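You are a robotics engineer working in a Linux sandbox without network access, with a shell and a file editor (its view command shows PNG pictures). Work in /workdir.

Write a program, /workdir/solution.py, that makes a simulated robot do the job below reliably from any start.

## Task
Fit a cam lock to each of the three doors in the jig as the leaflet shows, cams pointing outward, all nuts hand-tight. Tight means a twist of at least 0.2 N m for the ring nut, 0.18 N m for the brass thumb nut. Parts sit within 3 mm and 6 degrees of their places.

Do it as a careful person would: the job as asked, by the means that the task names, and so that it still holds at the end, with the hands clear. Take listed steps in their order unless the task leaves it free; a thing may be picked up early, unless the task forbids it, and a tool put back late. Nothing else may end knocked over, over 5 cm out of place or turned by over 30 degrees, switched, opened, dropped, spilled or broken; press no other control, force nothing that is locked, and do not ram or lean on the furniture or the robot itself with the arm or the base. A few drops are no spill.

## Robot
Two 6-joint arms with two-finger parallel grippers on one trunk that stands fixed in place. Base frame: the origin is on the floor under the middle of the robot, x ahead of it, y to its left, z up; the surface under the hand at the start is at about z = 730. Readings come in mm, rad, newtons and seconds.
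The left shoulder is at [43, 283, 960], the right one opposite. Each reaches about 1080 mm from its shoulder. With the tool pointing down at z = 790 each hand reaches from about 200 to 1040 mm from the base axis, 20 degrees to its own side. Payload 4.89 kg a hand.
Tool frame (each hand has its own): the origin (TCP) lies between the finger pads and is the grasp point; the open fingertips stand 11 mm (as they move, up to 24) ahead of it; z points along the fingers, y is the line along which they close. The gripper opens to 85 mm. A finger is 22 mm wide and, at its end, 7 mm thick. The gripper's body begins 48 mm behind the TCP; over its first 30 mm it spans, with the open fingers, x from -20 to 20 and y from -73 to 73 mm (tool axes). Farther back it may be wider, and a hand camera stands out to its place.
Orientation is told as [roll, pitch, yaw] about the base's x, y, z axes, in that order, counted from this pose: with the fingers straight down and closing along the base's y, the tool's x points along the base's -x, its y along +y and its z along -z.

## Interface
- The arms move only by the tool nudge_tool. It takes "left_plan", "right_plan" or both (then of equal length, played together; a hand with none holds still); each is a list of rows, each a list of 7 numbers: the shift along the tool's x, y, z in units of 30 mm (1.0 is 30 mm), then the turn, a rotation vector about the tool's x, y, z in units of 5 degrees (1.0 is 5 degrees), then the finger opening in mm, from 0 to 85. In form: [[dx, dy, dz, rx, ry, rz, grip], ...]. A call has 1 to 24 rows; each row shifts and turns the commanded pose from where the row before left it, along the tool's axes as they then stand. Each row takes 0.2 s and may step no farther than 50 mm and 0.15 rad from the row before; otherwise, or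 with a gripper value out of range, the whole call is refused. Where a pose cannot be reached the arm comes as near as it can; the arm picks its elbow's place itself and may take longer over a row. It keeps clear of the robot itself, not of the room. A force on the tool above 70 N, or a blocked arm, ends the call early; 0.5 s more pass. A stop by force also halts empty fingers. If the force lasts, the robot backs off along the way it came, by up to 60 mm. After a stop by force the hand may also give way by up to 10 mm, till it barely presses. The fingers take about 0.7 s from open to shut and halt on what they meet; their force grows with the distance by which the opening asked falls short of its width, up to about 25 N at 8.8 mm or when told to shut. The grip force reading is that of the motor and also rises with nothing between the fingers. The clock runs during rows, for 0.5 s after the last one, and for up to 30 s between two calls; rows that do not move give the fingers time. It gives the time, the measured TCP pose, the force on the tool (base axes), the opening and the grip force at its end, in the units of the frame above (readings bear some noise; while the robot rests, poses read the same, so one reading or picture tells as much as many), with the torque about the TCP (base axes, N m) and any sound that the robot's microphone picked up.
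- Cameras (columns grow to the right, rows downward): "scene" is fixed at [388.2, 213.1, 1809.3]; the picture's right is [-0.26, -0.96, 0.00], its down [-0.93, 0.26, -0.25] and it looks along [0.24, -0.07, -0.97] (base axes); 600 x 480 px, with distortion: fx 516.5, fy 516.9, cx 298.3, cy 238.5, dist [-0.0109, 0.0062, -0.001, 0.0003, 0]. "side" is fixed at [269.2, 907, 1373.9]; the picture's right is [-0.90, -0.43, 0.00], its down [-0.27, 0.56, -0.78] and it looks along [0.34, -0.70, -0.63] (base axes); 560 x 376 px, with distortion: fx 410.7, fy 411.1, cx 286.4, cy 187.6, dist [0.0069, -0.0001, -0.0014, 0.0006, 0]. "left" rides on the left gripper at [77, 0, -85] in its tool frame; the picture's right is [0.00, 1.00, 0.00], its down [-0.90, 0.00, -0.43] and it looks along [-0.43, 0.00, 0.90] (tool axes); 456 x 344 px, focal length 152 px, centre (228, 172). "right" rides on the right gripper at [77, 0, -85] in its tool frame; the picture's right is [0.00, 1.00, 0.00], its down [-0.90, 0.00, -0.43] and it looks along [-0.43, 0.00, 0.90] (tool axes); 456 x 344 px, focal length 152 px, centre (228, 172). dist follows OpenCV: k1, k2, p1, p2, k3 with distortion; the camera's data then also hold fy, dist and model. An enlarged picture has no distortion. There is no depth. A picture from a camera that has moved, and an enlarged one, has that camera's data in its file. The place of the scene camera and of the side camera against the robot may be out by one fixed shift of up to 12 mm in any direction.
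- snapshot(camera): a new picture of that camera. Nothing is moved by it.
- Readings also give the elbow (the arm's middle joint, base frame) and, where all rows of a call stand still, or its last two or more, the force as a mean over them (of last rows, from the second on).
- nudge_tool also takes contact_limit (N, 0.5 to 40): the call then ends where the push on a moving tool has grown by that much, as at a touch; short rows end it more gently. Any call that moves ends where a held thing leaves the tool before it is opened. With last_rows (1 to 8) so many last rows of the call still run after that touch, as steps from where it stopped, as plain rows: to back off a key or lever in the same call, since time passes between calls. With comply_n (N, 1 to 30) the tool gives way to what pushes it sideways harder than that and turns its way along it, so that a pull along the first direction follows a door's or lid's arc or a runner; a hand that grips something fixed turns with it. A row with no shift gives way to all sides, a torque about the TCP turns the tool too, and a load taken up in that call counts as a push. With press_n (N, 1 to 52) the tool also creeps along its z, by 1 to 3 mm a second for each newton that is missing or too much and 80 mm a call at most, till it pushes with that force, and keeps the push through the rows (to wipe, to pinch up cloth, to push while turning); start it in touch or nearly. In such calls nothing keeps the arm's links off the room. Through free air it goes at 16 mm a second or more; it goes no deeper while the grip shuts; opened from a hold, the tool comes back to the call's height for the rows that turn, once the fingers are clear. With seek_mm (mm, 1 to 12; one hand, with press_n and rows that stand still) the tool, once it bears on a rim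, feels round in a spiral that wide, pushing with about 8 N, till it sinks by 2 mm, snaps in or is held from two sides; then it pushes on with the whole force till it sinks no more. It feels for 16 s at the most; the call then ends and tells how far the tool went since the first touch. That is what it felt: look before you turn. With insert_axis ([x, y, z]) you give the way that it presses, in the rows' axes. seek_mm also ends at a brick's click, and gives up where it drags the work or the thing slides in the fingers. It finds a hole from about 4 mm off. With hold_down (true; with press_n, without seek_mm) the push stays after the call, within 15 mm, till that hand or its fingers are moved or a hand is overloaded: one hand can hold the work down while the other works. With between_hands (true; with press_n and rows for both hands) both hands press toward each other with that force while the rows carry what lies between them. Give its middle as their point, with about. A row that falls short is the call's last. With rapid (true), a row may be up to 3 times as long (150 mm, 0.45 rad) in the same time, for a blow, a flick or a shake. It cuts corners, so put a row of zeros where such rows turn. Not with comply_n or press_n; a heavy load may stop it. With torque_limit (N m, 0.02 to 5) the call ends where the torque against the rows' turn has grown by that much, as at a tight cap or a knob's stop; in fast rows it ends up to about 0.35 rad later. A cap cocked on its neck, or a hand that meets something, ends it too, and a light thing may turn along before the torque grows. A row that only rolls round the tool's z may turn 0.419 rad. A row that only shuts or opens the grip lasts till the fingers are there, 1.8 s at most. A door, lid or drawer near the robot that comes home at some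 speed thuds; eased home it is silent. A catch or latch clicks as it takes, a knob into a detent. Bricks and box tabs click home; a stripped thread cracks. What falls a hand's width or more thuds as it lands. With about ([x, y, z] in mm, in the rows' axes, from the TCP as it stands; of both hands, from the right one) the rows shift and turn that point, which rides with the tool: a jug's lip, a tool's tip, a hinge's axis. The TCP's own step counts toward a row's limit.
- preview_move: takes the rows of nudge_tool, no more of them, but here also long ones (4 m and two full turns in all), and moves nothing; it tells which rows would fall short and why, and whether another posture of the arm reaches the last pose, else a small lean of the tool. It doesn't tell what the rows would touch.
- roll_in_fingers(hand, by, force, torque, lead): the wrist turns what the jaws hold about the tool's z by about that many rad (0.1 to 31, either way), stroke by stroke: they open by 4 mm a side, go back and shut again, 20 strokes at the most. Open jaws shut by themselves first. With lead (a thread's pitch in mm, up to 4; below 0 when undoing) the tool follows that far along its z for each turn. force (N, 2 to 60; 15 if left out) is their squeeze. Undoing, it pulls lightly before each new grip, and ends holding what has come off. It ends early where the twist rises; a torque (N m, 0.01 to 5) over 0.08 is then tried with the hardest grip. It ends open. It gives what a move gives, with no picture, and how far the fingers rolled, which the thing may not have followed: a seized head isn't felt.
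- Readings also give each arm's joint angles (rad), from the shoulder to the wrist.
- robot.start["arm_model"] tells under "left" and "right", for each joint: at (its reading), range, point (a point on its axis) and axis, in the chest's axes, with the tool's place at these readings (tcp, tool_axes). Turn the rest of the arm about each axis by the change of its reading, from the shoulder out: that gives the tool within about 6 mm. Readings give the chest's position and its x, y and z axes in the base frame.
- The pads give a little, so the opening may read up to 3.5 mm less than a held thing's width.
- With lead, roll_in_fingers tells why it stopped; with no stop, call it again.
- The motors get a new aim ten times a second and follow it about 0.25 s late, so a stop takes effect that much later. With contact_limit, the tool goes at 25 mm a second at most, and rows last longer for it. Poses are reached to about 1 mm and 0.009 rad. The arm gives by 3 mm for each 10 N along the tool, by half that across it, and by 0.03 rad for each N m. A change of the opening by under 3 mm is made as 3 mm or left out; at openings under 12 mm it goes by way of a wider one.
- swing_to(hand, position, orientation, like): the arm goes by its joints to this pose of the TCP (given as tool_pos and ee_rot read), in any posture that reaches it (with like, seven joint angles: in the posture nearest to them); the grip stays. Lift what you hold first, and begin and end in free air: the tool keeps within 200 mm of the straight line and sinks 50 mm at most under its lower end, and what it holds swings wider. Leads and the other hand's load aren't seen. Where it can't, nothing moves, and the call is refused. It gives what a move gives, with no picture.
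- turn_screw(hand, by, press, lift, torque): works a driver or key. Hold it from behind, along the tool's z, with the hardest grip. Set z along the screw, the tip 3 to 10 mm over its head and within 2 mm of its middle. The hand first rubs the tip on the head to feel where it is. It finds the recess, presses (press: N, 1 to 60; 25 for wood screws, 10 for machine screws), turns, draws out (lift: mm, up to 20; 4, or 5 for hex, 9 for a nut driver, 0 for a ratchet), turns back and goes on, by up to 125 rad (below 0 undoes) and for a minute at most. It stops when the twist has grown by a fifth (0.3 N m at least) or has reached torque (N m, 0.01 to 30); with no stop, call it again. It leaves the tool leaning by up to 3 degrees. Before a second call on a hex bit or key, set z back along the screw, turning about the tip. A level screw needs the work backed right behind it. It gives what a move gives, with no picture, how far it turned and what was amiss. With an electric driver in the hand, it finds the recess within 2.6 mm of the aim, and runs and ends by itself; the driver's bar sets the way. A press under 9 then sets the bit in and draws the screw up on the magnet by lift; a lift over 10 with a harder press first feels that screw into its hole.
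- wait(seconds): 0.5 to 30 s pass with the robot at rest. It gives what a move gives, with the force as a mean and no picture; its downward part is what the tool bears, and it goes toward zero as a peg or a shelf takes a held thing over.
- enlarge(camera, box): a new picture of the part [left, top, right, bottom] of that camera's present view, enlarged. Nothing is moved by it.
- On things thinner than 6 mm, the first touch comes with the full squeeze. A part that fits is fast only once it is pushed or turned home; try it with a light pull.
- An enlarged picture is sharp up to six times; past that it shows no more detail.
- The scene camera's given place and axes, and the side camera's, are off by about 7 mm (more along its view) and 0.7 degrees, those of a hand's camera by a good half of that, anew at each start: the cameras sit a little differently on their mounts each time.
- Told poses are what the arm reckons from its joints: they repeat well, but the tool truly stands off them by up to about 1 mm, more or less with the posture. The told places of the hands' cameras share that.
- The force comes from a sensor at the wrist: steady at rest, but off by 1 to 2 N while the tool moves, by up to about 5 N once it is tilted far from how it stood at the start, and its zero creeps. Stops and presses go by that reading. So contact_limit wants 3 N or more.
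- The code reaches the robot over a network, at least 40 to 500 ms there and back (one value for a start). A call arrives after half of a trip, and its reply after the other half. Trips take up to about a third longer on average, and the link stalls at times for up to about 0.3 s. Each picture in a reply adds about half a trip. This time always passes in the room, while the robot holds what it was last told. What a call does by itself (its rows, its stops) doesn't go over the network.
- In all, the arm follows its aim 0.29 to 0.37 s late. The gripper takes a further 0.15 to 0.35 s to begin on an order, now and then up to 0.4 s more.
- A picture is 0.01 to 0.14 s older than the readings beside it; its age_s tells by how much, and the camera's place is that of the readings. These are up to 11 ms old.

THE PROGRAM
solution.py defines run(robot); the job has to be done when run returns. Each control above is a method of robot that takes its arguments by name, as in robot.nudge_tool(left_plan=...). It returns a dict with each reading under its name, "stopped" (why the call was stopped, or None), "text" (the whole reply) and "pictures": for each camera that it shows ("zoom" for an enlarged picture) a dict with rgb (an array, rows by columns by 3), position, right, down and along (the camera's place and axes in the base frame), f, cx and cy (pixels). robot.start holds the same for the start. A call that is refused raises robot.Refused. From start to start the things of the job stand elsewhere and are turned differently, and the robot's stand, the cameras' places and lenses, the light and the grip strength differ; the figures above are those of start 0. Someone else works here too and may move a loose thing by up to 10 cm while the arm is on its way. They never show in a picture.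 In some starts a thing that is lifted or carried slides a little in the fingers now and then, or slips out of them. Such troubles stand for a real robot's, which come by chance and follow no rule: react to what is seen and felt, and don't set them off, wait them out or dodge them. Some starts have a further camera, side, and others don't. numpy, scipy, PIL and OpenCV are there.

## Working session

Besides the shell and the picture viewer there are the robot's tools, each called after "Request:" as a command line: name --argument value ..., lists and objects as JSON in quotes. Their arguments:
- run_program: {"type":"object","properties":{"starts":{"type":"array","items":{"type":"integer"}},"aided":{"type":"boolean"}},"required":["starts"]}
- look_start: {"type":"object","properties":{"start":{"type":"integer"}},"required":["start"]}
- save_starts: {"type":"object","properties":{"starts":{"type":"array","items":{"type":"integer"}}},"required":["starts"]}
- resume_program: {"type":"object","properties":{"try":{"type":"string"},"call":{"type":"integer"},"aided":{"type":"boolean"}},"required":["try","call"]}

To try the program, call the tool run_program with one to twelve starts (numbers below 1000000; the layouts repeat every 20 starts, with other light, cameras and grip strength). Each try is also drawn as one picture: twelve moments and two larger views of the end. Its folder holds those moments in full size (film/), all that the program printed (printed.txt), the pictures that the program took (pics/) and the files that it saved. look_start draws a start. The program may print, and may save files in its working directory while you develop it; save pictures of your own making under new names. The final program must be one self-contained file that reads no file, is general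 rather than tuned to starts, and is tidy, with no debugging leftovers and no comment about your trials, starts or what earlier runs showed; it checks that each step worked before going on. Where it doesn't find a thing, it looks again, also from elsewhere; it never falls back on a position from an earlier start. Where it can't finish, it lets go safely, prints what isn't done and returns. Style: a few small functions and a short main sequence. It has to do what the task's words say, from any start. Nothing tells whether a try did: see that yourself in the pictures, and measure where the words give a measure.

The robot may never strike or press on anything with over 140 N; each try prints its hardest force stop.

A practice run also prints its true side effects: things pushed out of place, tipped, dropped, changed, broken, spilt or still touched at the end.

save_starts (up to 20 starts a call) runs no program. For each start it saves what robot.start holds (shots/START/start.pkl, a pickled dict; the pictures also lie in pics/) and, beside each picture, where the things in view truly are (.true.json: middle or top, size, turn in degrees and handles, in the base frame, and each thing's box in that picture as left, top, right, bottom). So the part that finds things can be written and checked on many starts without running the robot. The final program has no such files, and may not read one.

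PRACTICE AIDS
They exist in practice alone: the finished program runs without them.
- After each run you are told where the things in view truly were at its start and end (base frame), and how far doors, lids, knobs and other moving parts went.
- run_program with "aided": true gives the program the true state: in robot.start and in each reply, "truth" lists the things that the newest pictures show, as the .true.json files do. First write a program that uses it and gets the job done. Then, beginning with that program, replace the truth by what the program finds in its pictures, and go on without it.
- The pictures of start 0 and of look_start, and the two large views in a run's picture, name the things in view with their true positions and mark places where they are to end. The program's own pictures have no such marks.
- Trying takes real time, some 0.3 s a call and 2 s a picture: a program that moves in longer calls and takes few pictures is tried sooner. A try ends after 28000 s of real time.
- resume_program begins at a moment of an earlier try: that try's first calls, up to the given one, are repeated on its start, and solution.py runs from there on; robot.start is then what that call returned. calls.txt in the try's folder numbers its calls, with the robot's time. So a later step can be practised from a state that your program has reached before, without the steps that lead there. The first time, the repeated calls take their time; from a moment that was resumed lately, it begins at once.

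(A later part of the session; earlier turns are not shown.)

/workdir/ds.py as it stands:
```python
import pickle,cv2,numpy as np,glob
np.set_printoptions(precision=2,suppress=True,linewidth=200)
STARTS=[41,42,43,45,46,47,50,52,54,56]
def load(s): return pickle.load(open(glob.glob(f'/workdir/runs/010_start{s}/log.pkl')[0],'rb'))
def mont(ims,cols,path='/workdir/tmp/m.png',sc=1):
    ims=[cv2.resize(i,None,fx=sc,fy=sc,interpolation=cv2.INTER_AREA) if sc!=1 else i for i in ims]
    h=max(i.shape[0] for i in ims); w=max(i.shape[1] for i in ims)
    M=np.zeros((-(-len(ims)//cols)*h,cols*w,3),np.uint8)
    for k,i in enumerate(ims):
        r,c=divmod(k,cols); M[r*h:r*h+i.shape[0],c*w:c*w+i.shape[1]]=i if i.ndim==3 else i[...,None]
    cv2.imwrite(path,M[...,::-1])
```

```bash
cd /workdir && cat src/h_fit.py src/h_nuts.py src/i_main.py
```

```text
# ---------------------------------------------------------------- fitting the parts

def fitting_pose(arm, kind, seat, held):
    """The tool pose that brings a part, held so, to its seat, or None."""
    poses = [seat @ spin @ inverse(held) for spin in level(range(0, 360, kind.symmetry))]
    return min((pose for pose in poses if arm.reaches(pose) and arm.reaches(shift(z=55) @ pose)),
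               key=lambda pose: abs(arm.roll(pose) + 45 * DEG), default=None)


def choose(bench, kind, station):
    """The next part for a station, the arm that is to fit it, and the arm that can pick it up."""
    seat = bench.seat(kind, station)[:3, 3]
    parts = [part for part in bench.loose if part.kind is kind and part.hue in (None, bench.hues[station])]
    if not parts:
        raise Failed(f'no {kind.name} was found')

    def trouble(arm, part):
        return (3 * max(arm.effort(seat) - 760, 0) + max(arm.effort(part.middle) - 750, 0) + 20 * (arm is not bench.working)
                + 20 * (tilt(part.pose) > .4) + arm.effort(part.middle) / 100
                + 60 * sum(distance(part.middle, place) < 15 for place in bench.awkward)
                - 50 * (distance(part.middle, seat) < 70))
    fitter, part = min(itertools.product(bench.arms, parts), key=lambda pair: trouble(*pair))
    return part, fitter, fitter if fitter.effort(part.middle) < 780 else bench.nearest(part.middle)


def stand_up(bench, arm, part, views):
    """Move a part that lies awkwardly, with whichever arm can grip it, to where it is easier to take."""
    period = 10 if part.kind is BARREL and tilt(part.pose) > 10 * DEG else 15 if part.kind is THUMB else part.kind.period
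    for leans in (range(-30, 67, 6), [*range(72, 115, 6), *range(-114, -71, 6)]):
        for picker in sorted(bench.arms, key=lambda other: other is not arm):
            grasp = plan_grasp(bench, picker, part, period, leans, (0, 4, 7))
            if grasp and (picker is arm or picker.effort(part.middle) < 780):
                pick_up(bench, picker, part, grasp, views if picker is arm else bench.inspect(picker, part))
                return put_down(bench, picker)
    bench.awkward.append(part.middle)
    raise Failed(f'there is no way to grip the {part.kind.name}')


def fetch(bench, kind, station):
    """Pick up a part in a grasp in which it can be fitted. Gives the arm that holds it."""
    part, fitter, arm = choose(bench, kind, station)
    for _ in range(4):
        views = bench.inspect(arm, part)
        if arm is fitter and (kind is not BARREL or tilt(part.pose) < 10 * DEG):
            grasp = plan_grasp(bench, arm, part, kind.period, [0],
                               suits=lambda held: fitting_pose(arm, kind, bench.seat(kind, station), held) is not None)
            if grasp:
                pick_up(bench, arm, part, grasp, views)
                return arm
        stand_up(bench, arm, part, views)
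        arm = fitter
    raise Failed(f'the {kind.name} does not stand')


def sits(bench, part, station, above=0.):
    """Whether the part is on its seat, or straight over it by no more than above."""
    kind, error = part.kind, inverse(bench.seat(part.kind, station)) @ part.pose
    return (np.hypot(*error[:2, 3]) < (3 if kind in (BARREL, DOOR) else 4) and -2 < error[2, 3] < 2 + above
            and tilt(error) < {BARREL: 4, DOOR: 4, CAM: 15}.get(kind, 8 + above) * DEG
            and (kind in THREADS or abs(wrap(yaw(error) / DEG, kind.symmetry)) < 6))


def sight_seat(bench, arm, station):
    """Look past the held part at its station. Gives the part's pose where it enters, and where it ends."""
    kind, stack = arm.part.kind, bench.fitted[station]
    roll = arm.roll(fitting_pose(arm, kind, bench.seat(kind, station), arm.held))
    pocket, on_jig = bench.seat(BARREL, station), kind in (BARREL, DOOR)
    views = bench.close_views(arm, pocket[:3, 3] + (10 if on_jig else 30) * UP, 62 if on_jig else 30, roll, ((35, 65), (35, -65)))
    jig = bench.jig
    if on_jig:
        jig = refine(JIG, views, jig, (1, 1, 1, .001, .001, .002), (2, 1.5, 1, .7, .5, .4), bench.hiding(None, pocket[:3, 3], 150))
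    seat = jig @ inverse(bench.jig) @ bench.seat(kind, station)
    if kind is BARREL:
        return seat, seat
    barrel = stack[BARREL]
    barrel.pose, backing = best_fit(BARREL.shape, views, [barrel.pose], bench.hiding(barrel), spread=(1, 1, .5, .01, .01, .05),
                                    reaches=(2, 1.5, 1, .7, .5, .4))
    if kind is DOOR and not (backing > BARREL.near and sits(bench, barrel, station)):
        del stack[BARREL]
        raise Failed('the lock barrel is not as it was put')
    entry = shift(*(apply(barrel.pose, 32 * UP) - pocket[:3, 3])[:2]) @ bench.seat(kind, station)
    if kind is CAM:
        entry = entry @ turn(z=wrap(yaw(barrel.pose) - yaw(entry), np.pi) / 2)
    return entry, seat if kind is DOOR else entry


def height_over(arm, seat):
    return (arm.tool @ arm.held - seat)[2, 3]


def mount(bench, arm, station):
    """Lower the held part to its seat, or a nut to the start of its thread."""
    kind = arm.part.kind
    entry, seat = sight_seat(bench, arm, station)
    hover = shift(z=bench.table + 68 - seat[2, 3])
    bench.travel(arm, hover @ fitting_pose(arm, kind, entry, arm.held))
    check_hold(arm)
    first, last = (fitting_pose(arm, kind, pose, arm.held) for pose in (entry, seat))
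    if first is None or last is None or np.pi - tilt(last) > 8 * DEG:
        raise Failed(f'the {kind.name} has turned in the fingers')
    arm.settle(hover @ first)
    arm.move(shift(z=12) @ first, shift(z=7) @ last, shift(z=-3) @ last, step=1.5, contact_limit=4)
    leeway = 2.5 + (THREADS[kind].length if kind in THREADS else 0)
    if height_over(arm, seat) > leeway:
        arm.play([], rest=3, press_n=8, seek_mm=3)
    if abs(height_over(arm, seat)) > leeway:
        arm.go(hover @ last)
        raise Failed(f'the {kind.name} does not go home')


# ---------------------------------------------------------------- nuts

@dataclass
class Thread:
    pitch: float
    length: float       # from where the nut takes to its seat
    torque: float       # to which it is tightened; the ring nut has to hold the barrel against the thumb nut's
    stiffness: float    # N m for each degree of tightening
    press: dict         # the push that keeps the barrel from turning with the nut


THREADS = {RING: Thread(1.5, 9, .42, .035, {'press_n': 15}), THUMB: Thread(1., 6, .26, .014, {})}
BARREL_LEAD = 2 * DEG       # tightening the nuts takes the barrel a little way clockwise


def twist(arm):
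    return float(arm.read('ft_torque')[2])


def regrip(arm, kind, centre, roll):
    """Open the fingers, turn them by whole flats to just over this roll and shut them at centre. Gives the idle twist."""
    arm.set_grip(kind.width + 12)
    arm.spin((roll - arm.roll(arm.tool)) // -(kind.period * DEG) * -kind.period * DEG)
    arm.go(frame(centre, -UP, arm.tool[:3, 0]))
    idle = twist(arm)
    arm.set_grip(0)
    if not -3 < arm.width - kind.width < 4.5:
        raise Failed(f'the fingers did not close on the {kind.name}')
    return idle


def run_down(arm, kind, end, left):
    """Turn the gripped nut, stroke by stroke, down what is left of its thread, till it meets its seat with the TCP at end."""
    thread = THREADS[kind]
    for _ in range(11):
        before = arm.roll(arm.tool)
        stopped = arm.spin(160 * DEG - before, .23, press_n=4, torque_limit=.08)
        left -= thread.pitch * (arm.roll(arm.tool) - before) / (2 * np.pi)
        if stopped and left < 2:
            return
        regrip(arm, kind, end + max(left, 0) * UP, -165 * DEG)
    raise Failed(f'the {kind.name} does not take')


def barrel_error(bench, arm, station):
    """By how much the barrel in the gripped ring nut stands anticlockwise of its place."""
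    seat, ring = (bench.seat(kind, station) for kind in (BARREL, RING))
    barrel = bench.fitted[station][BARREL]
    views = [arm.camera.look(apply(seat, 30 * UP), 20)]
    others = bench.hiding(barrel) + RING.shape.planes(frame(ring[:3, 3], UP, arm.tool[:3, 1]))
    guesses = [frame(barrel.pose[:3, 3], UP, seat[:3, 0]) @ spin for spin in level(range(-24, 25, 8))]
    pose, _ = best_fit(BARREL.shape, views, guesses, others, spread=(1, 1, .3, .003, .003, .1), reaches=(2, 1.5, 1, .7, .5, .4))
    barrel.pose = pose @ turn(z=square_turn(views[0], pose))
    return wrap(yaw(barrel.pose) - yaw(seat), np.pi)


def straighten_barrel(bench, arm, station):
    """Loosen the gripped ring nut, which then takes the barrel along, and turn the barrel straight."""
    arm.spin(-28 * DEG, .1, rest=2)
    for _ in range(5):
        error = barrel_error(bench, arm, station) - BARREL_LEAD
        if abs(error) < 1.2 * DEG:
            break
        arm.spin(error, .1, rest=2)


def tighten(arm, kind, idle):
    """Tighten the gripped nut in small steps, to its torque or nearly so if the fingers begin to give."""
    thread = THREADS[kind]
    arm.play([], rest=3, **thread.press)
    for _ in range(22):
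        share = (twist(arm) - idle) / thread.torque
        if share > (.8 if arm.width > kind.width + .7 else 1):
            return
        arm.spin(np.clip((1.05 - share) * thread.torque / thread.stiffness, 1.5, 7) * DEG, **thread.press)
    raise Failed(f'the {kind.name} does not get tight')


def screw_down(bench, arm, station):
    """Screw the gripped nut hand-tight, with the barrel straight."""
    kind, arm.part = arm.part.kind, None
    seat = bench.seat(kind, station)
    end = np.r_[arm.tool[:2, 3], seat[2, 3] + kind.tips + fingertip(kind.width)]
    run_down(arm, kind, end, min(height_over(arm, seat), THREADS[kind].length))
    for leeway in (2.5, 3, 3.5, 4, 4.5):
        idle = regrip(arm, kind, end, -70 * DEG)
        if kind is RING:
            straighten_barrel(bench, arm, station)
        tighten(arm, kind, idle)
        arm.set_grip(kind.width + 12)
        if kind is THUMB or abs(barrel_error(bench, arm, station) - DEG) < leeway * DEG:
            return
    raise Failed('the barrel does not stay straight')


# ---------------------------------------------------------------- the job

def fitter_for(bench, station):
    """The arm at work if it reaches the station well, else the nearer one."""
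    seat = bench.seat(BARREL, station)[:3, 3]
    return min(bench.arms, key=lambda arm: max(arm.effort(seat), 765) + (arm is not bench.working))


def look_at_station(bench, kind, station):
    """The part of this kind that lies on or over its seat, or None."""
    arm = fitter_for(bench, station)
    middle = apply(bench.seat(kind, station), kind.shape.middle) + 6 * UP
    views = bench.close_views(arm, middle, kind.shape.radius + 16, arm.roll(arm.tool))
    part = locate(kind, views, middle, (8, 8, 12), bench.hiding(None, middle))
    if part and kind is DOOR:
        part.hue = bench.hues[station]
    return part


def make_safe(bench):
    """Put down what is held, open the fingers and lift them clear."""
    arm = bench.working
    if arm and arm.part and arm.width > arm.part.kind.width - 3:
        put_down(bench, arm)
    elif arm:
        let_go(arm, max(arm.grip, arm.width + 10, 30))


def take_again(bench, part):
    """Grip a nut that is already on its thread."""
    arm = bench.working
    grasp = plan_grasp(bench, arm, part, part.kind.period, [0])
    if not grasp:
        raise Failed(f'there is no way to grip the {part.kind.name}')
    bench.loose.append(part)
    pick_up(bench, arm, part, grasp, [])


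def recover(bench, kind, station):
    """After a mishap, see where things are. Gives the part if it has come to its seat, or a nut to its thread."""
    make_safe(bench)
    part = look_at_station(bench, kind, station)
    if part and sits(bench, part, station, THREADS[kind].length if kind in THREADS else 0):
        return part
    bench.survey([part] if part else [])
    return None


def fit(bench, kind, station, begun):
    """Bring a part of this kind to its seat, or go on with the one that is begun, and see that it is there."""
    if not begun:
        mount(bench, fetch(bench, kind, station), station)
    elif kind in THREADS:
        take_again(bench, begun)
    if kind in THREADS:
        screw_down(bench, bench.working, station)
    let_go(bench.working, kind.width + 12)
    part = look_at_station(bench, kind, station)
    if not (part and sits(bench, part, station)):
        raise Failed(f'the {kind.name} is not on its seat')
    bench.fitted[station][kind] = part


def undone(bench, stations=range(3)):
    """The steps that remain, in the order of the leaflet."""
    return [(kind, station) for kind in (BARREL, DOOR, RING, CAM, THUMB) for station in stations
            if kind not in bench.fitted[station]]


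def assemble(bench):
    """Take the steps in turn, and try again where one goes wrong."""
    stations = sorted(range(3), key=lambda station: -bench.arms[0].effort(bench.seat(BARREL, station)[:3, 3]))
    mishaps, troubled = collections.Counter(), False
    while undone(bench):
        step = undone(bench, stations)[0]
        try:
            fit(bench, *step, recover(bench, *step) if troubled else None)
            troubled = False
        except Failed as trouble:
            mishaps[step], troubled = mishaps[step] + 1, True
            if mishaps[step] == 12:
                raise
            print(f'Trying again: {trouble}.')


def run(robot):
    bench = Bench(robot)
    try:
        bench.get_bearings()
        assemble(bench)
        bench.use(None)
        print('All three locks are fitted.')
    except (Failed, robot.Refused) as trouble:
        print(f'Stopped: {trouble}. Not done:', ', '.join(f'{kind.name} {station + 1}' for kind, station in undone(bench)))
        with contextlib.suppress(Failed, robot.Refused):
            make_safe(bench)
            bench.use(None)
```

```bash
cd /workdir && cat dev.py x4.py vw.py off.py rep.sh build.sh; cat t15.py; df -h . | tail -1
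```

```text
# ======== DEV ========
import pickle, time, traceback, os, sys, builtins
def print(*a): log('PRINT',*a)
np.set_printoptions(precision=2,suppress=True,linewidth=220)
OUT=open('out.txt','w'); CALLS=[0]; CLOCK=[0]; TRUTH={}; VIEWS=[]; G={}
def log(*a):
    builtins.print('%d %.0f'%(CALLS[0],CLOCK[0]),*[round(float(x),2) if isinstance(x,(float,np.floating)) else x for x in a],file=OUT,flush=True)
def pp(T): return '%s t%.1f y%.1f'%(T[:3,3].round(1),tilt(T)/DEG,yaw(T)/DEG)
def extra(r): return [l for l in r['text'].split('\n') if l.strip() and not l.startswith(('left_','right_','chest','clock','left joints','right joints'))]
class Spy:
    def __init__(s,robot): s._r=robot; s.start=robot.start; s.Refused=robot.Refused
    def __getattr__(s,name):
        f=getattr(s._r,name)
        def g(**kw):
            CALLS[0]+=1; r=f(**kw); CLOCK[0]=r.get('clock',CLOCK[0])
            if r.get('truth'): TRUTH['last']=r['truth']
            x=[l.replace("the force on the tool changed by as much as was asked; the commanded pose now lies on the row's line, as far along as the tool got",'CONTACT') for l in extra(r)]
            if name not in('enlarge','snapshot') and (x or name!='nudge_tool'): log('  >',name,{k:v for k,v in kw.items() if 'plan' not in k},x)
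            return r
        return g
def truth_near(kind,P):
    name={'lock barrel':'barrel','door':'pigeon'}.get(kind.name,kind.name)
    T=[t for t in TRUTH.get('last',[]) if name in t['name']]
    if not T: return None
    t=min(T,key=lambda t:distance(t['centre'],P)); return 'true d%s y%s t%s'%((np.array(t['centre'])-P).round(1),t['yaw'],t['tilt'])
def ppp(p): return '%s %s t%.1f y%.1f | %s'%(p.kind.name,p.middle.round(1),tilt(p.pose)/DEG,yaw(p.pose)/DEG,truth_near(p.kind,p.middle))
def state(arm): return '%s F%s T%s w%.1f/%.0f'%(arm.tool[:3,3],arm.read('wrist_force'),arm.read('ft_torque'),arm.width,arm.read('grasp_force'))
KINDS={k.name:k for k in (BARREL,DOOR,RING,CAM,THUMB)}
def pk(p): return p and (p.kind.name,p.pose,p.hue)
def upk(t): return t and Part(KINDS[t[0]],t[1],t[2])
def save_state(b,name):
    pickle.dump(dict(jig=b.jig,hues=b.hues,table=b.table,fixtures=b.fixtures,working=b.working and b.working.side,call=CALLS[0],start=G['start'],
        loose=[pk(p) for p in b.loose],fitted=[[pk(p) for p in st.values()] for st in b.fitted],arms=[(a.reply,a.grip,pk(a.part),a.held) for a in b.arms],
        cams=[(c.fix,c.mounts) for c in [b.scene]+[a.camera for a in b.arms]]),open('state_%d.pkl'%CALLS[0],'wb'))
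    log('STATE',name)
def begin(robot,path=None):
    robot=Spy(robot); d=path and pickle.load(open(path,'rb'))
    if d: robot.start=d['start']
    G['start']={k:v for k,v in robot.start.items() if k!='truth'}; b=G['bench']=Bench(robot)
    if d:
        b.jig,b.hues,b.table,b.fixtures=d['jig'],d['hues'],d['table'],d['fixtures']; CALLS[0]=d['call']
        b.working={a.side:a for a in b.arms}.get(d['working']); b.loose=[upk(t) for t in d['loose']]
        b.fitted=[{KINDS[t[0]]:upk(t) for t in st} for st in d['fitted']]
        for a,(r,g,p,h) in zip(b.arms,d['arms']): a.reply,a.grip,a.part,a.held=r,g,upk(p),h
        for c,(f,m) in zip([b.scene]+[a.camera for a in b.arms],d['cams']): c.fix,c.mounts=f,m
    return b
def after(owner,name,note):
    f=getattr(owner,name) if owner else globals()[name]
    def g(*a,**k):
        r=f(*a,**k); note(r,*a,**k); return r
    setattr(owner,name,g) if owner else globals().__setitem__(name,g)
def _look(v,cam,point,radius):
    pickle.dump(dict(call=CALLS[0],cam=cam.name,told=v.told,fix=cam.fix,f=v.f,centre=v.centre,blinds=v.blinds,point=point,tool=cam.carrier,
        png=cv2.imencode('.png',v.rgb)[1],by=sys._getframe(2).f_code.co_name,truth=TRUTH.get('last')),VIEWFILE); VIEWFILE.flush()
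VIEWFILE=open('views.pkl','wb'); after(Camera,'look',_look)
after(None,'best_fit',lambda r,*a,**k:G.setdefault('fits',[]).append(round(float(r[1]),2)))
def fits(n=3): f=G.get('fits',[])[-n:]; G['fits']=[]; return f
after(None,'locate',lambda r,kind,*a,**k:log('locate',ppp(r) if r else kind.name+' NONE',fits(1)))
after(None,'plan_grasp',lambda r,b,arm,part,*a,**k:log('plan',arm.side,r and 'open %d lean %.0f slant %.0f roll %.0f tip %s'%(r.opening,180-tilt(r.tool)/DEG,180-tilt(part.pose@r.tool)/DEG,arm.roll(part.pose@r.tool)/DEG,apply(r.tool,[0,0,fingertip(part.kind.width)]).round(1))))
after(None,'pick_up',lambda r,b,arm,*a:(log('picked',state(arm)),G.__setitem__('held',arm.held)))
after(None,'check_hold',lambda r,arm:log('hold',apply(arm.held,arm.part.kind.shape.middle)-apply(G.get('held',arm.held),arm.part.kind.shape.middle),rotation_vector(arm.held@inverse(G.get('held',arm.held)))/DEG,fits(2),'w',arm.width))
after(None,'put_down',lambda r,b,arm:log('put down',ppp(b.loose[-1])))
after(None,'sight_seat',lambda r,b,arm,st:log('seat',*['%s y%.1f'%((T-b.seat(arm.part.kind,st))[:3,3],wrap(yaw(T)-yaw(b.jig))/DEG) for T in r],fits(1)))
after(None,'mount',lambda r,b,arm,st:log('mounted, gap',height_over(arm,b.seat(arm.part.kind,st)),state(arm)))
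def _survey(r,b,*a):
    TRUTH['last']=b.robot.snapshot(camera='scene').get('truth') or []
    bad=[]
    for p in b.loose:
        T=[t for t in TRUTH['last'] if {'lock barrel':'barrel','door':'pigeon'}.get(p.kind.name,p.kind.name) in t['name']]
        if T and min(distance(t['centre'][:2],p.middle[:2]) for t in T)>6: bad.append(ppp(p))
    log('survey',len(b.loose),'missing',[k.name for k in b.missing()],'bad',bad)
after(Bench,'survey',_survey)
def stack(b,st,cam):
    T=b.robot.snapshot(camera=cam).get('truth') or []
    jig=[t for t in T if 'jig' in t['name']]; y0=jig[0]['yaw'] if jig else yaw(b.jig)/DEG
    P=b.seat(BARREL,st)[:3,3]
    T={t['name'].split()[-1] if 'nut' not in t['name'] else t['name'].split()[0]:t for t in T if distance(t['centre'][:2],P[:2])<45}
    return ' '.join('%s z%.0f y%.0f%s'%(k,t['centre'][2],wrap(t['yaw']-y0,180 if k=='barrel' else 360),' t%d'%t['tilt'] if t['tilt'] else '') for k,t in T.items() if k!='jig')
def _spin(r,arm,angle,*a,**k):
    if arm.grip==0: log('spin %.0f'%(angle/DEG),'z%.1f'%arm.tool[2,3],'F',arm.read('wrist_force'),'T%.2f w%.1f'%(twist(arm),arm.width))
after(Arm,'spin',_spin)
after(None,'barrel_error',lambda r,b,arm,st:log('barrel err',r/DEG,fits(1),truth_near(BARREL,b.fitted[st][BARREL].middle),'jig %.1f'%(yaw(b.jig)/DEG)))
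after(None,'tighten',lambda r,arm,kind,idle:log('TIGHT',kind.name,twist(arm)-idle,arm.width,arm.read('grasp_force')))
after(Bench,'get_bearings',lambda r,b:(G.__setitem__('bench',b),save_state(b,'bearings')))
_fit=fit
def fit(b,kind,st,begun):
    log('=====',kind.name,st,begun and 'begun'); _fit(b,kind,st,begun); log('DONE',kind.name,st,stack(b,st,b.working.side)); save_state(b,'done')
_run=run
def run(robot):
    G['start']={k:v for k,v in robot.start.items() if k!='truth'}
    try:
        _run(Spy(robot))
        for st in range(3): log('END',st,stack(G['bench'],st,'scene'))
    except Exception: log(traceback.format_exc())
from vt import *
def load_views(d):
    out=[]
    with open(glob.glob(f'/workdir/runs/{d}*/views.pkl')[0] if '/' not in d else d,'rb') as f:
        while True:
            try: out.append(pickle.load(f))
            except EOFError: return out
def mk(e):
    c=Cam(e['cam']); c.fix=e['fix']; T=e['told']
    v=View(dict(rgb=cv2.imdecode(e['png'],1),f=e['f'],cx=e['centre'][0]+.5,cy=e['centre'][1]+.5,position=T[:3,3],along=T[:3,2],right=T[:3,0]),c)
    v.blinds=e['blinds']; v.P=e['point']; v.e=e; return v
def between(E,a,b): return [mk(e) for e in E if a<=e['call']<=b]
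from vw import *
import os
os.chdir('/workdir/tmp'); _p=print
exec(open('/workdir/dev.py').read().replace("def print(*a): log('PRINT',*a)","")); OUT=sys.stdout; os.chdir('/workdir')
class Dummy: start=None; Refused=Exception
def offline(path): return begin(Dummy,glob.glob('/workdir/runs/'+path)[0])
def relief_im(b,c,r=150,m=1):
    h=b.relief(m).heights; i,j=(c[:2]-Relief.CORNER).astype(int)
    return cv2.resize(cv2.applyColorMap(np.clip((h[i-r:i+r,j-r:j+r][::-1,::-1]-b.table)*3,0,255).astype(np.uint8),cv2.COLORMAP_TURBO)[...,::-1],None,fx=2,fy=2,interpolation=0)
#!/bin/bash
# rep.sh RUN : the notable lines of each try
for d in /workdir/runs/$1*; do echo "== $(basename $d) $(tail -1 $d/calls.txt | cut -d' ' -f1-2)"; awk '/=====/{h=$4" "$5" "$6; next} /PRINT|Error|Trace|survey.*(missing \[.+\] |bad \[.+\])|thud|crack|blocked|out of reach/{print "["h"]", $0}' $d/out.txt | sed 's/; the commanded.*//; s/PRINT //; s/Trying again: //; s/(.* hand): //' | cut -c1-${2:-130} | head -${3:-12}
grep END $d/out.txt | python3 -c "
import sys,re
print('  END',' | '.join(' '.join(m[0][0]+m[1][1:]+('' if m[0] in('ring','brass') else '/'+m[2])+m[3].strip() for m in sorted(re.findall(r'(\w+) z(\d+) y(\S+)( t\d+)?',l))) for l in sys.stdin))"; done
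#!/bin/bash
# build.sh [dev files...]: concatenate the sources (and dev add-ons) into solution.py
cd /workdir; cat src/*.py "$@" > solution.py; python3 -m py_compile solution.py && wc -l solution.py
from vw import *
from reach import truth
sets=[('a',s) for s in STARTS]+[('b',d) for d in ('014_start62','014_start66','014_start67','014_start70','014_start73')]
for w,s in sets[int(sys.argv[1])::2]:
    if w=='a': L,cams,J=setup(s); V=views(L,'scenetile',cams); n=s
    else:
        n=int(s[9:]); E=[e for e in load_views(s) if e['by']=='scan' and e['cam']=='scene']; V=[mk(e) for e in E[:12]]
    T=truth(n); j=[t for t in T if 'jig' in t['name']][0]; J=shift(*j['centre'])@turn(z=j['yaw']*DEG); T=[t for t in T if 'door' not in t['name']]
    xmax=max(t['centre'][0] for t in T)+25; tr={};fa=[]
    for v in V:
        P=np.r_[v.P[:2],745.]
        for sp in v.spots(P):
            if np.abs(sp-P).max()>82: continue
            t=min(T,key=lambda t:distance(t['centre'][:2],sp[:2])); d=distance(t['centre'][:2],sp[:2])
            if d<30 and ('cam' not in t['name']) or d>=30 and (sp[0]>xmax or sp[0]>j['centre'][0]+110 and sp[1]>j['centre'][1]-230): continue
            p,b=recognise(CAM,v,sp)
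            if p is None: continue
            if d<30: tr.setdefault(int(t['centre'][1]),[]).append('%.2f d%.0f t%d'%(b,distance(p.middle[:2],t['centre'][:2]),tilt(p.pose)/DEG))
            elif b>.36: fa.append('%.2f%s'%(b,sp[:2].round().astype(int).tolist() if b>.42 else ''))
    print(n,{int(k):max(v) for k,v in tr.items()},'FALSE',fa,flush=True)
/dev/vda        252G   13G   69G  16% /
```

```bash
cd /workdir && cat vt.py reach.py | head -80; ./rep.sh 023 170 14
```

```text
import sys,time,types,importlib
from ds import *
exec(''.join(open(f).read() for f in sorted(glob.glob('/workdir/src/*.py'))))
class Cam:
    def __init__(s,name): s.name,s.fix,s.arm=name,np.eye(4),None
    def told(s,p): return picture_pose(p)
class FakeArm:
    def __init__(s,e): s.tool,s.width=e['tool'],e['w']
    blinds=Arm.blinds
def views(L,tag,cams,name=None):
    out=[]
    for e in L:
        if e['tag']==tag and (name is None or e['cam']==name):
            c=cams[e['cam']]; c.arm=FakeArm(e) if e['tool'] is not None else None
            v=View(e['pic'],c); v.P=e['P']; out.append(v)
    return out
def draw(v,shape,pose,im=None,col=(0,255,0),others=()):
    im=v.rgb.copy() if im is None else im
    m=v.match(shape,inverse(v.pose)@pose,.4,others)
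    for u,s in zip(v.project(apply(pose,m.points)),m.support):
        cv2.circle(im,(int(u[0]*16),int(u[1]*16)),12,col if s>.3 else (255,0,0),-1,cv2.LINE_AA,4)
    return im
FIX=pickle.load(open('/workdir/tmp/fix.pkl','rb'))
def setup(s):
    L=load(s); cams={n:Cam(n) for n in('scene','left','right')}
    for n in cams: cams[n].fix=FIX[s][n]
    return L,cams,FIX[s]['J']
import json,glob,numpy as np
def truth(s):
    T={}
    for f in sorted(glob.glob(f'shots/{s%20}/pics/*.true.json')):
        for t in json.load(open(f))['things']: T[(t['name'],tuple(t['centre']))]=t
    return list(T.values())
if __name__=='__main__':
  for s in range(20):
    T=truth(s); j=[t for t in T if 'jig' in t['name']][0]; a=np.radians(j['yaw']); R=np.array([[np.cos(a),-np.sin(a)],[np.sin(a),np.cos(a)]])
    d=lambda p,y:int(np.hypot(p[0]-60,p[1]-y))
    pk=[j['centre'][:2]+R@[x,-36] for x in(-100,0,100)]
    print(s,'pockets L',[d(p,420) for p in pk],'R',[d(p,-420) for p in pk],end=' | ')
    for k in('barrel','ring','cam','thumb'): print(k,sorted(d(t['centre'],420) for t in T if k in t['name']),end=' ')
    print('Rmax',max(d(t['centre'],-420) for t in T if 'door' not in t['name']))
== 023_start110 4284 5609.3
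[] 266 388 survey 13 missing ['cam'] bad ['ring nut [ 735.6 -228.   752.7] t87.5 y0.4 | true d[-48.6   6.  -10.7] y-178.0 t0', 'ring nut [ 735.5 -289.6  752.6] t90.4 y-0.
[lock barrel 0] 273 396 the lock barrel is not where it was seen.
[lock barrel 0] 509 687 survey 13 missing ['cam'] bad ['ring nut [ 735.6 -228.   753.5] t92.5 y-4.1 | true d[-48.6   6.  -11.5] y-178.0 t0', 'ring nut [ 736.4 -289.5  753
[lock barrel 1] 557 775 the right arm was stopped in row 4 the held thing left the tool.
[lock barrel 1] 790 1049 survey 12 missing ['cam'] bad ['ring nut [ 735.6 -227.9  753.5] t92.4 y-3.9 | true d[-48.6   5.9 -11.5] y-178.0 t0', 'ring nut [ 736.4 -289.5  75
[lock barrel 1] 806 1079 the fingers did not close on the lock barrel.
[lock barrel 1] 1042 1376 survey 13 missing ['cam'] bad ['ring nut [ 735.6 -228.   753.5] t92.5 y-4.1 | true d[-48.6   6.  -11.5] y-178.0 t0', 'ring nut [ 753.5 -225.4  7
[lock barrel 1] 1055 1403 the right arm was stopped in row 4 the held thing left the tool.
[lock barrel 1] 1292 1718 survey 12 missing ['cam'] bad ['ring nut [ 735.6 -227.9  753.5] t87.6 y0.3 | true d[-48.6   5.9 -11.5] y-178.0 t0', 'ring nut [ 735.5 -289.5  75
[lock barrel 1] 1298 1727 there is no way to grip the lock barrel.
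[lock barrel 1] 1535 2040 survey 12 missing ['cam'] bad ['ring nut [ 735.6 -228.   753.5] t92.5 y-4.0 | true d[-48.6   6.  -11.5] y-178.0 t0', 'ring nut [ 736.4 -289.5  7
[lock barrel 2] 1612 2175 there is no way to grip the lock barrel.
[lock barrel 2] 1850 2499 survey 11 missing ['cam'] bad ['ring nut [ 735.6 -227.9  753.5] t87.6 y0.3 | true d[-48.6   5.9 -11.5] y-178.0 t0', 'ring nut [ 735.5 -289.5  75
[lock barrel 2] 1856 2508 there is no way to grip the lock barrel.
  END b68/-3 | b68/1 | 
== 023_start111 1902 2996.1
[] 259 360 survey 14 missing ['cam'] bad ['ring nut [640.2 -79.7 752.6] t94.3 y2.4 | true d[-60.2  18.7 -10.6] y142.0 t0', 'lock barrel [667.2 -79.9 759.8] t0.3 y2.7 | tr
[lock barrel 0] 266 368 the lock barrel is not where it was seen.
[lock barrel 0] 497 676 survey 14 missing ['cam'] bad ['ring nut [640.  -79.6 753.5] t85.6 y7.6 | true d[-60.   18.6 -11.5] y142.0 t0', 'thumb nut [ 498.4 -196.3  750.3] 
[lock barrel 0] 503 686 the lock barrel is not where it was seen.
[lock barrel 0] 738 1012 survey 14 missing ['cam'] bad ['ring nut [640.4 -79.6 753.7] t94.3 y2.5 | true d[-60.4  18.6 -11.7] y142.0 t0']
[lock barrel 0] 753 1037 the left arm was stopped in row 5 the held thing left the tool.
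[lock barrel 0] 884 1216 survey 15 missing [] bad ['ring nut [639.8 -79.7 753.5] t94.3 y2.2 | true d[-59.8  18.7 -11.5] y142.0 t0', 'cam [464.7 -64.4 742.3] t3.1 y-124.3 
[ring nut 2] 1304 1949 the ring nut is not where it was seen.
[ring nut 2] 1353 1994 survey 7 missing [] bad ['thumb nut [ 498.3 -196.3  750.3] t42.3 y4.5 | true d[ -6.3  -0.7 -10.3] y145.0 t41', 'ring nut [886.5 401.1 751.8] t89.4 
[ring nut 2] 1360 2008 the ring nut is not where it was seen.
[ring nut 2] 1409 2051 survey 7 missing [] bad ['ring nut [721.5 -42.9 753.9] t87.4 y2.7 | true d[-146.5 -156.1  -11.9] y68.0 t0', 'thumb nut [ 498.3 -196.2  750.3] t42.3
[ring nut 2] 1415 2058 the ring nut is not where it was seen.
[ring nut 2] 1470 2111 survey 7 missing [] bad ['thumb nut [ 498.3 -196.2  750.3] t42.2 y-2.4 | true d[ -6.3  -0.8 -10.3] y145.0 t41']
[thumb nut 2] 1899 2995 All three locks are fitted.
  END b68/-1 b85 c75/-1 d56/-1 r65 | b68/0 b85 c75/0 d56/-1 r65 | b68/-1 b85 c75/1 d56/-1 r65
== 023_start112 3013 4784.5
[] 252 428 survey 13 missing ['cam'] bad ['ring nut [ 635.4 -289.6  752.1] t88.4 y0.7 | true d[ 42.6 -49.4 -13.1] y-35.0 t21', 'ring nut [ 635.5 -227.9  752. ] t89.1 y1.1
[lock barrel 0] 260 444 the lock barrel is not where it was seen.
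[lock barrel 0] 474 784 survey 13 missing ['cam'] bad ['ring nut [ 634.8 -289.6  754.1] t88.4 y0.7 | true d[ 43.2 -49.4 -15.1] y-35.0 t21', 'ring nut [ 634.7 -227.9  754.
[lock barrel 0] 481 800 the lock barrel is not where it was seen.
[lock barrel 0] 704 1142 survey 13 missing ['cam'] bad ['ring nut [ 635.  -227.9  753.9] t89.1 y1.1 | true d[-58.   -2.1 -11.9] y-90.0 t0', 'ring nut [ 635.  -289.4  753.
[lock barrel 0] 710 1151 the lock barrel is not where it was seen.
[lock barrel 0] 934 1514 survey 13 missing ['cam'] bad ['ring nut [ 634.8 -289.6  754.1] t88.4 y0.7 | true d[ 43.2 -49.4 -15.1] y-35.0 t21', 'ring nut [ 634.8 -227.9  754
[lock barrel 0] 940 1524 the lock barrel is not where it was seen.
[lock barrel 0] 1159 1873 survey 13 missing ['cam'] bad ['ring nut [ 634.8 -289.6  754.1] t88.4 y0.7 | true d[ 43.2 -49.4 -15.1] y-35.0 t21', 'ring nut [ 635.  -227.9  75
[door 1 None] 1381 2312 the left arm was stopped in row 6 the held thing left the tool.
[door 1 None] 1580 2623 survey 9 missing ['cam'] bad ['ring nut [ 634.8 -289.6  754.1] t88.4 y0.7 | true d[ 43.2 -49.4 -15.1] y-35.0 t21', 'ring nut [ 634.8 -231.5  754. 
[door 2 None] 1626 2708 the left arm was stopped in row 6 the held thing left the tool.
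[door 2 None] 1831 3024 survey 9 missing ['cam'] bad ['ring nut [ 635.  -289.6  754. ] t91.7 y-1.2 | true d[ 43.  -49.4 -15. ] y-35.0 t21', 'ring nut [ 635.1 -227.9  753.
[ring nut 1] 1975 3334 the ring nut is not where it was seen.
  END b68/0 d56/-1 r65 | b68/0 d56/0 r65 | b68/4 d56/0
== 023_start113 1222 2133.1
[] 250 360 survey 14 missing ['cam'] bad ['ring nut [631.3 -76.6 753.2] t98.9 y-0.5 | true d[-54.3  -3.4 -11.2] y-90.0 t0', 'ring nut [634.9 -15.1 752.5] t95.6 y-5.3 | tr
[ring nut 1] 595 976 the ring nut is not where it was seen.
[ring nut 1] 644 1016 survey 8 missing [] bad ['ring nut [631.2 -76.6 753.2] t98.9 y-0.6 | true d[-54.2  -3.4 -11.2] y-90.0 t0']
[ring nut 2] 736 1203 the ring nut is not where it was seen.
[thumb nut 2] 1219 2132 All three locks are fitted.
  END b68/-1 b85 c75/-1 d56/-1 r65 | b68/-2 b85 c75/-2 d56/-1 r65 | b68/-3 b85 c75/-3 d56/-1 r65
== 023_start114 3650 5577.6
[] 44 80 survey 15 missing [] bad ['ring nut [715.4  11.8 752.8] t92.6 y-5.0 | true d[-139.4  -32.8  -10.8] y-91.0 t0', 'ring nut [711.3  39.9 752.4] t87.2 y83.3 | true d
[lock barrel 0] 51 98 the lock barrel is not where it was seen.
[lock barrel 0] 74 114 survey 15 missing [] bad ['ring nut [715.4  11.8 753.2] t92.6 y-5.1 | true d[-139.4  -32.8  -11.2] y-91.0 t0', 'ring nut [711.3  39.9 752.4] t87.2 
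[lock barrel 0] 80 135 the lock barrel is not where it was seen.
[lock barrel 0] 119 151 survey 15 missing [] bad ['ring nut [711.3  39.9 752.4] t87.2 y83.3 | true d[-135.3  -60.9  -10.4] y-91.0 t0', 'ring nut [715.4  11.8 753.2] t92.6
[lock barrel 1] 158 233 the lock barrel is not where it was seen.
[lock barrel 1] 387 543 survey 13 missing ['cam'] bad ['ring nut [711.3  39.9 752.4] t87.2 y83.3 | true d[-135.3  -60.9  -10.4] y-91.0 t0', 'ring nut [633.4 -21.3 753.1] 
[lock barrel 1] 393 551 the lock barrel is not where it was seen.
[lock barrel 1] 626 908 survey 13 missing ['cam'] bad ['ring nut [711.3  39.9 752.4] t87.2 y83.4 | true d[-135.3  -60.9  -10.4] y-91.0 t0', 'ring nut [633.4 -21.3 753.1] 
[lock barrel 1] 632 917 the lock barrel is not where it was seen.
[lock barrel 1] 863 1258 survey 13 missing ['cam'] bad ['ring nut [711.3  39.9 752.4] t87.2 y83.3 | true d[-135.3  -60.9  -10.4] y-91.0 t0', 'ring nut [633.4 -21.3 753.1]
[lock barrel 1] 869 1265 the lock barrel is not where it was seen.
[lock barrel 1] 1102 1618 survey 12 missing ['cam', 'lock barrel'] bad ['ring nut [711.3  39.9 752.4] t87.2 y83.3 | true d[-135.3  -60.9  -10.4] y-91.0 t0', 'ring nut [63
[lock barrel 2] 1164 1736 no lock barrel was found.
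  END b68/-1 | b68/-1 | 
== 023_start115 889 1464.8
[] 46 85 survey 15 missing [] bad ['ring nut [733.  -58.4 752.7] t87.0 y83.4 | true d[-155.   -17.6  -10.7] y-93.0 t0']
[ring nut 2] 446 889 the ring nut is not where it was seen.
[ring nut 2] 463 906 survey 7 missing [] bad ['ring nut [ 723.8 -227.6  754.2] t86.8 y84.9 | true d[-239.8  107.6  -14.2] y147.0 t24']
[ring nut 2] 469 923 the ring nut is not where it was seen.
[ring nut 2] 487 940 survey 7 missing [] bad ['ring nut [904.2 -96.8 752.8] t95.2 y-20.7 | true d[-323.2  257.8   12.2] y-65.0 t0']
[ring nut 2] 491 958 the ring nut is not where it was seen.
[ring nut 2] 523 977 survey 7 missing [] bad ['ring nut [659.8 366.7 761.9] t81.3 y76.0 | true d[ -77.8 -106.7    3.1] y12.0 t0']
[ring nut 2] 529 1004 the ring nut is not where it was seen.
[ring nut 2] 561 1022 survey 7 missing [] bad ['ring nut [689.2 353.8 762.9] t97.9 y89.3 | true d[-107.2  -93.8    2.1] y12.0 t0']
[ring nut 2] 567 1050 the ring nut is not where it was seen.
[ring nut 2] 600 1067 survey 7 missing [] bad ['ring nut [551.7 368.9 762.2] t82.7 y-5.2 | true d[  30.3 -108.9    2.8] y12.0 t0']
[ring nut 2] 606 1095 the ring nut is not where it was seen.
[ring nut 2] 640 1113 survey 7 missing [] bad ['ring nut [851.5 367.2 751.7] t93.2 y108.4 | true d[-269.5 -107.2   13.3] y12.0 t0']
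[ring nut 2] 646 1144 the ring nut is not where it was seen.
  END b68/0 d56/0 r65 | b68/0 d56/-1 r65 | b68/0 d56/0
== 023_start116 5244 6986.1
[] 233 320 survey 12 missing ['cam'] bad ['ring nut [634.7 -69.7 752. ] t87.5 y2.1 | true d[-57.7   1.7 -10. ] y-90.0 t0', 'ring nut [ 635.  -131.5  751.9] t90.1 y-0.1 | 
[lock barrel 0] 240 329 the lock barrel is not where it was seen.
[lock barrel 0] 457 617 survey 12 missing ['cam'] bad ['ring nut [634.2 -69.8 753.9] t87.5 y2.1 | true d[-57.2   1.8 -11.9] y-90.0 t0', 'ring nut [ 633.8 -131.5  753.7] t
[lock barrel 1] 493 678 the lock barrel is not where it was seen.
[lock barrel 1] 704 962 survey 12 missing ['cam'] bad ['ring nut [634.1 -69.8 753.8] t87.5 y2.1 | true d[-57.1   1.8 -11.8] y-90.0 t0', 'ring nut [ 634.3 -193.2  753.9] t
[lock barrel 1] 710 971 the lock barrel is not where it was seen.
[lock barrel 1] 889 1204   > nudge_tool {} ['left hand out of reach, approached as far as the arm can: row 2 (row 2: joint 3 at its end (1 is at the shoulder); short by 8
[lock barrel 1] 916 1234 survey 12 missing ['cam'] bad ['ring nut [634.2 -69.8 753.8] t87.5 y2.1 | true d[-57.2   1.8 -11.8] y-90.0 t0', 'ring nut [ 634.2 -131.5  753.6] 
[lock barrel 1] 922 1244 the lock barrel is not where it was seen.
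[lock barrel 1] 1131 1518 survey 11 missing ['cam'] bad ['ring nut [633.9 -69.8 754. ] t87.5 y2.2 | true d[-56.9   1.8 -12. ] y-90.0 t0', 'ring nut [ 634.3 -193.2  753.9]
[lock barrel 1] 1137 1526 the lock barrel is not where it was seen.
[lock barrel 1] 1348 1799 survey 11 missing ['cam'] bad ['ring nut [633.8 -69.8 754. ] t87.5 y2.3 | true d[-56.8   1.8 -12. ] y-90.0 t0', 'ring nut [ 633.9 -131.5  753.8]
[lock barrel 1] 1354 1808 the lock barrel is not where it was seen.
[lock barrel 1] 1569 2075 survey 11 missing ['cam'] bad ['ring nut [634.2 -69.8 753.8] t87.5 y2.1 | true d[-57.2   1.8 -11.8] y-90.0 t0', 'ring nut [ 634.3 -193.2  753.9]
  END b68/2 d56/-1 r65 | b68/0 d56/0 r65 | b68/0 d56/0
== 023_start117 4 7.2
[] 4 7 Stopped: the jig was not found. Not done: lock barrel 1, lock barrel 2, lock barrel 3, door 1, door 2, door 3, ring nut 1, ring nut 2, ring nut 3, cam 1, cam 2, ca
[] 4 7 Traceback (most recent call last):
[] KeyError: 'bench'
  END 
== 023_start118 2122 4108.2
[] 260 410 survey 14 missing ['cam'] bad ['ring nut [ 683.8 -116.   752.2] t84.9 y2.7 | true d[-52.8  56.  -18.2] y-27.0 t0', 'lock barrel [ 706.  -114.5  761.5] t20.8 y-
[lock barrel 2] 267 418 the lock barrel is not where it was seen.
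[lock barrel 2] 504 807 survey 14 missing ['cam'] bad ['ring nut [ 682.9 -115.4  754.9] t85.0 y2.9 | true d[-51.9  55.4 -20.9] y-27.0 t0', 'lock barrel [ 819.  -276.5  74
[lock barrel 0] 590 970 the right arm was stopped in row 6 the held thing left the tool.
[lock barrel 0] 705 1124 survey 13 missing [] bad ['ring nut [ 682.9 -115.4  754.9] t84.9 y3.0 | true d[-51.9  55.4 -20.9] y-27.0 t0', 'cam [ 649.7 -311.1  742.7] t2.4 y9
[ring nut 0] 1068 1859 the ring nut is not where it was seen.
[thumb nut 2] 1322 2314 the right arm was stopped in row 5 the held thing left the tool.
[thumb nut 2] 1429 2605 the thumb nut does not take.
[thumb nut 2] 1527 2854 the thumb nut does not take.
[thumb nut 2] 1619 3099 the thumb nut does not take.
[thumb nut 2] 1714 3341 the thumb nut does not take.
[thumb nut 2] 1809 3580 the thumb nut does not take.
[thumb nut 2] 1844 3632 the thumb nut has slid in the fingers.
[thumb nut 2] 1951 3861 the thumb nut does not get tight.
  END b68/-1 c75/-1t5 d56/-1 r65 | b68/1 c75/1t4 d56/0 r65 | b68/-56 b85 c75/-56 d56/-1 r65
== 023_start119 1257 2080.1
[lock barrel 0] 81 145 the left arm was stopped in row 9 the held thing left the tool.
[lock barrel 2] 263 431 the lock barrel is not on its seat.
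[ring nut 2] 562 963 the right arm was stopped in row 7 the held thing left the tool.
[ring nut 2] 596 1013 the right arm was stopped in row 22 the held thing left the tool.
[ring nut 2] 629 1028 survey 7 missing [] bad ['ring nut [636.2 348.7 762.7] t87.7 y3.5 | true d[ 44.8 -89.7   2.3] y12.0 t0']
[ring nut 2] 635 1046 the ring nut is not where it was seen.
[ring nut 2] 667 1062 survey 7 missing [] bad ['ring nut [675.4 349.4 762.8] t92.2 y2.9 | true d[  5.6 -90.4   2.2] y12.0 t0']
[ring nut 2] 673 1080 the ring nut is not where it was seen.
[ring nut 2] 705 1095 survey 7 missing [] bad ['ring nut [737.2 352.7 762.8] t92.3 y2.8 | true d[-56.2 -93.7   2.2] y12.0 t0']
[ring nut 2] 711 1114 the ring nut is not where it was seen.
[cam 1 None] 893 1389 the cam has slid in the fingers.
[thumb nut 2] 1159 1888 the left arm was stopped in row 8 the held thing left the tool.
[thumb nut 2] 1254 2080 All three locks are fitted.
  END b68/-2 b85 c75/-2 d56/-1 r65 | b68/-1 b85 c75/0 d56/-1 r65 | b68/-1 b85 c75/-1 d56/-1 r65
== 023_start123 3767 5729.8
[] 262 370 survey 13 missing ['cam'] bad ['ring nut [672.7 -65.5 752.1] t93.5 y-1.4 | true d[-57.7  -3.5 -10.1] y-89.0 t0', 'ring nut [ 670. -127.  753.] t83.3 y11.2 | tr
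[lock barrel 0] 269 380 the lock barrel is not where it was seen.
[lock barrel 0] 506 704 survey 13 missing ['cam'] bad ['ring nut [672.2 -65.4 753.4] t86.5 y2.6 | true d[-57.2  -3.6 -11.4] y-89.0 t0', 'ring nut [ 673.4 -126.8  753.6] t
[lock barrel 0] 512 713 the lock barrel is not where it was seen.
[lock barrel 0] 752 1052 survey 13 missing ['cam'] bad ['ring nut [ 673.5 -126.8  753.6] t96.7 y-4.6 | true d[-57.5  -4.2 -11.6] y-89.0 t0', 'ring nut [667.9 -65.5 754. ]
[lock barrel 0] 758 1060 the lock barrel is not where it was seen.
[lock barrel 0] 973 1364 survey 15 missing [] bad ['ring nut [667.9 -65.5 754. ] t93.5 y1.4 | true d[-52.9  -3.5 -12. ] y-89.0 t0', 'ring nut [ 669.6 -126.9  754.2] t83.3
[lock barrel 0] 979 1372 the lock barrel is not where it was seen.
[lock barrel 0] 1216 1691 survey 13 missing ['cam'] bad ['ring nut [672.2 -65.4 753.4] t86.5 y2.7 | true d[-57.2  -3.6 -11.4] y-89.0 t0', 'ring nut [ 669.6 -126.9  754.2]
[lock barrel 1] 1254 1754 the lock barrel is not where it was seen.
[lock barrel 1] 1442 2016 survey 14 missing [] bad ['ring nut [672.2 -65.4 753.4] t86.5 y2.7 | true d[-57.2  -3.6 -11.4] y-89.0 t0', 'ring nut [ 673.2 -126.8  753.7] t96.
[lock barrel 1] 1449 2028 the lock barrel is not where it was seen.
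[lock barrel 1] 1585 2222 survey 14 missing [] bad ['ring nut [667.9 -65.5 754. ] t93.5 y1.3 | true d[-52.9  -3.5 -12. ] y-89.0 t0', 'ring nut [ 669.6 -126.9  754.2] t83.
[ring nut 0] 1829 2642 the ring nut is not where it was seen.
  END b68/-1 b85 c75/-2 d56/-1 r65 | b68/-1 b85 c75/0 d56/-1 r65 | b68/-1 b85 c75/0 d56/-1 r65
== 023_start124 2782 4143.2
[] 261 384 survey 14 missing ['cam'] bad ['ring nut [ 782.5 -159.7  752.4] t87.3 y80.5 | true d[-173.5   68.7  -10.4] y-88.0 t0', 'ring nut [684.1 -77.6 752.8] t92.6 y-1.
[lock barrel 2] 336 506 the lock barrel is not where it was seen.
[lock barrel 2] 530 779 survey 13 missing [] bad ['ring nut [ 782.5 -160.   752.8] t87.4 y84.2 | true d[-173.5   69.   -10.8] y-88.0 t0', 'ring nut [766.   18.  753.9] t9
[lock barrel 2] 536 786 the lock barrel is not where it was seen.
[lock barrel 2] 772 1108 survey 12 missing ['cam'] bad ['ring nut [ 782.5 -160.4  752.5] t87.3 y81.1 | true d[-173.5   69.4  -10.5] y-88.0 t0', 'ring nut [765.9  18.  753
[lock barrel 2] 778 1117 the lock barrel is not where it was seen.
[lock barrel 2] 836 1170 survey 13 missing [] bad ['ring nut [ 782.5 -160.1  752.8] t87.4 y84.3 | true d[-173.5   69.1  -10.8] y-88.0 t0', 'ring nut [766.   18.  753.9] t
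[lock barrel 2] 842 1177 the lock barrel is not where it was seen.
[lock barrel 2] 1078 1510 survey 12 missing ['cam'] bad ['ring nut [ 782.5 -160.4  752.5] t87.3 y81.0 | true d[-173.5   69.4  -10.5] y-88.0 t0', 'ring nut [765.9  18.  75
[lock barrel 2] 1084 1520 the lock barrel is not where it was seen.
[lock barrel 2] 1320 1850 survey 12 missing ['cam'] bad ['ring nut [766.   18.  753.9] t92.9 y-4.7 | true d[-157.  -109.   -11.9] y-88.0 t0', 'ring nut [684.6 -15.9 753.7
[lock barrel 2] 1327 1864 the lock barrel is not where it was seen.
[lock barrel 2] 1572 2262 survey 11 missing ['cam', 'lock barrel'] bad ['ring nut [766.9  18.  753.7] t93.0 y-3.7 | true d[-157.9 -109.   -11.7] y-88.0 t0', 'ring nut [68
[lock barrel 2] 1572 2262 no lock barrel was found.
  END b68/0 | b68/-1 | 
```

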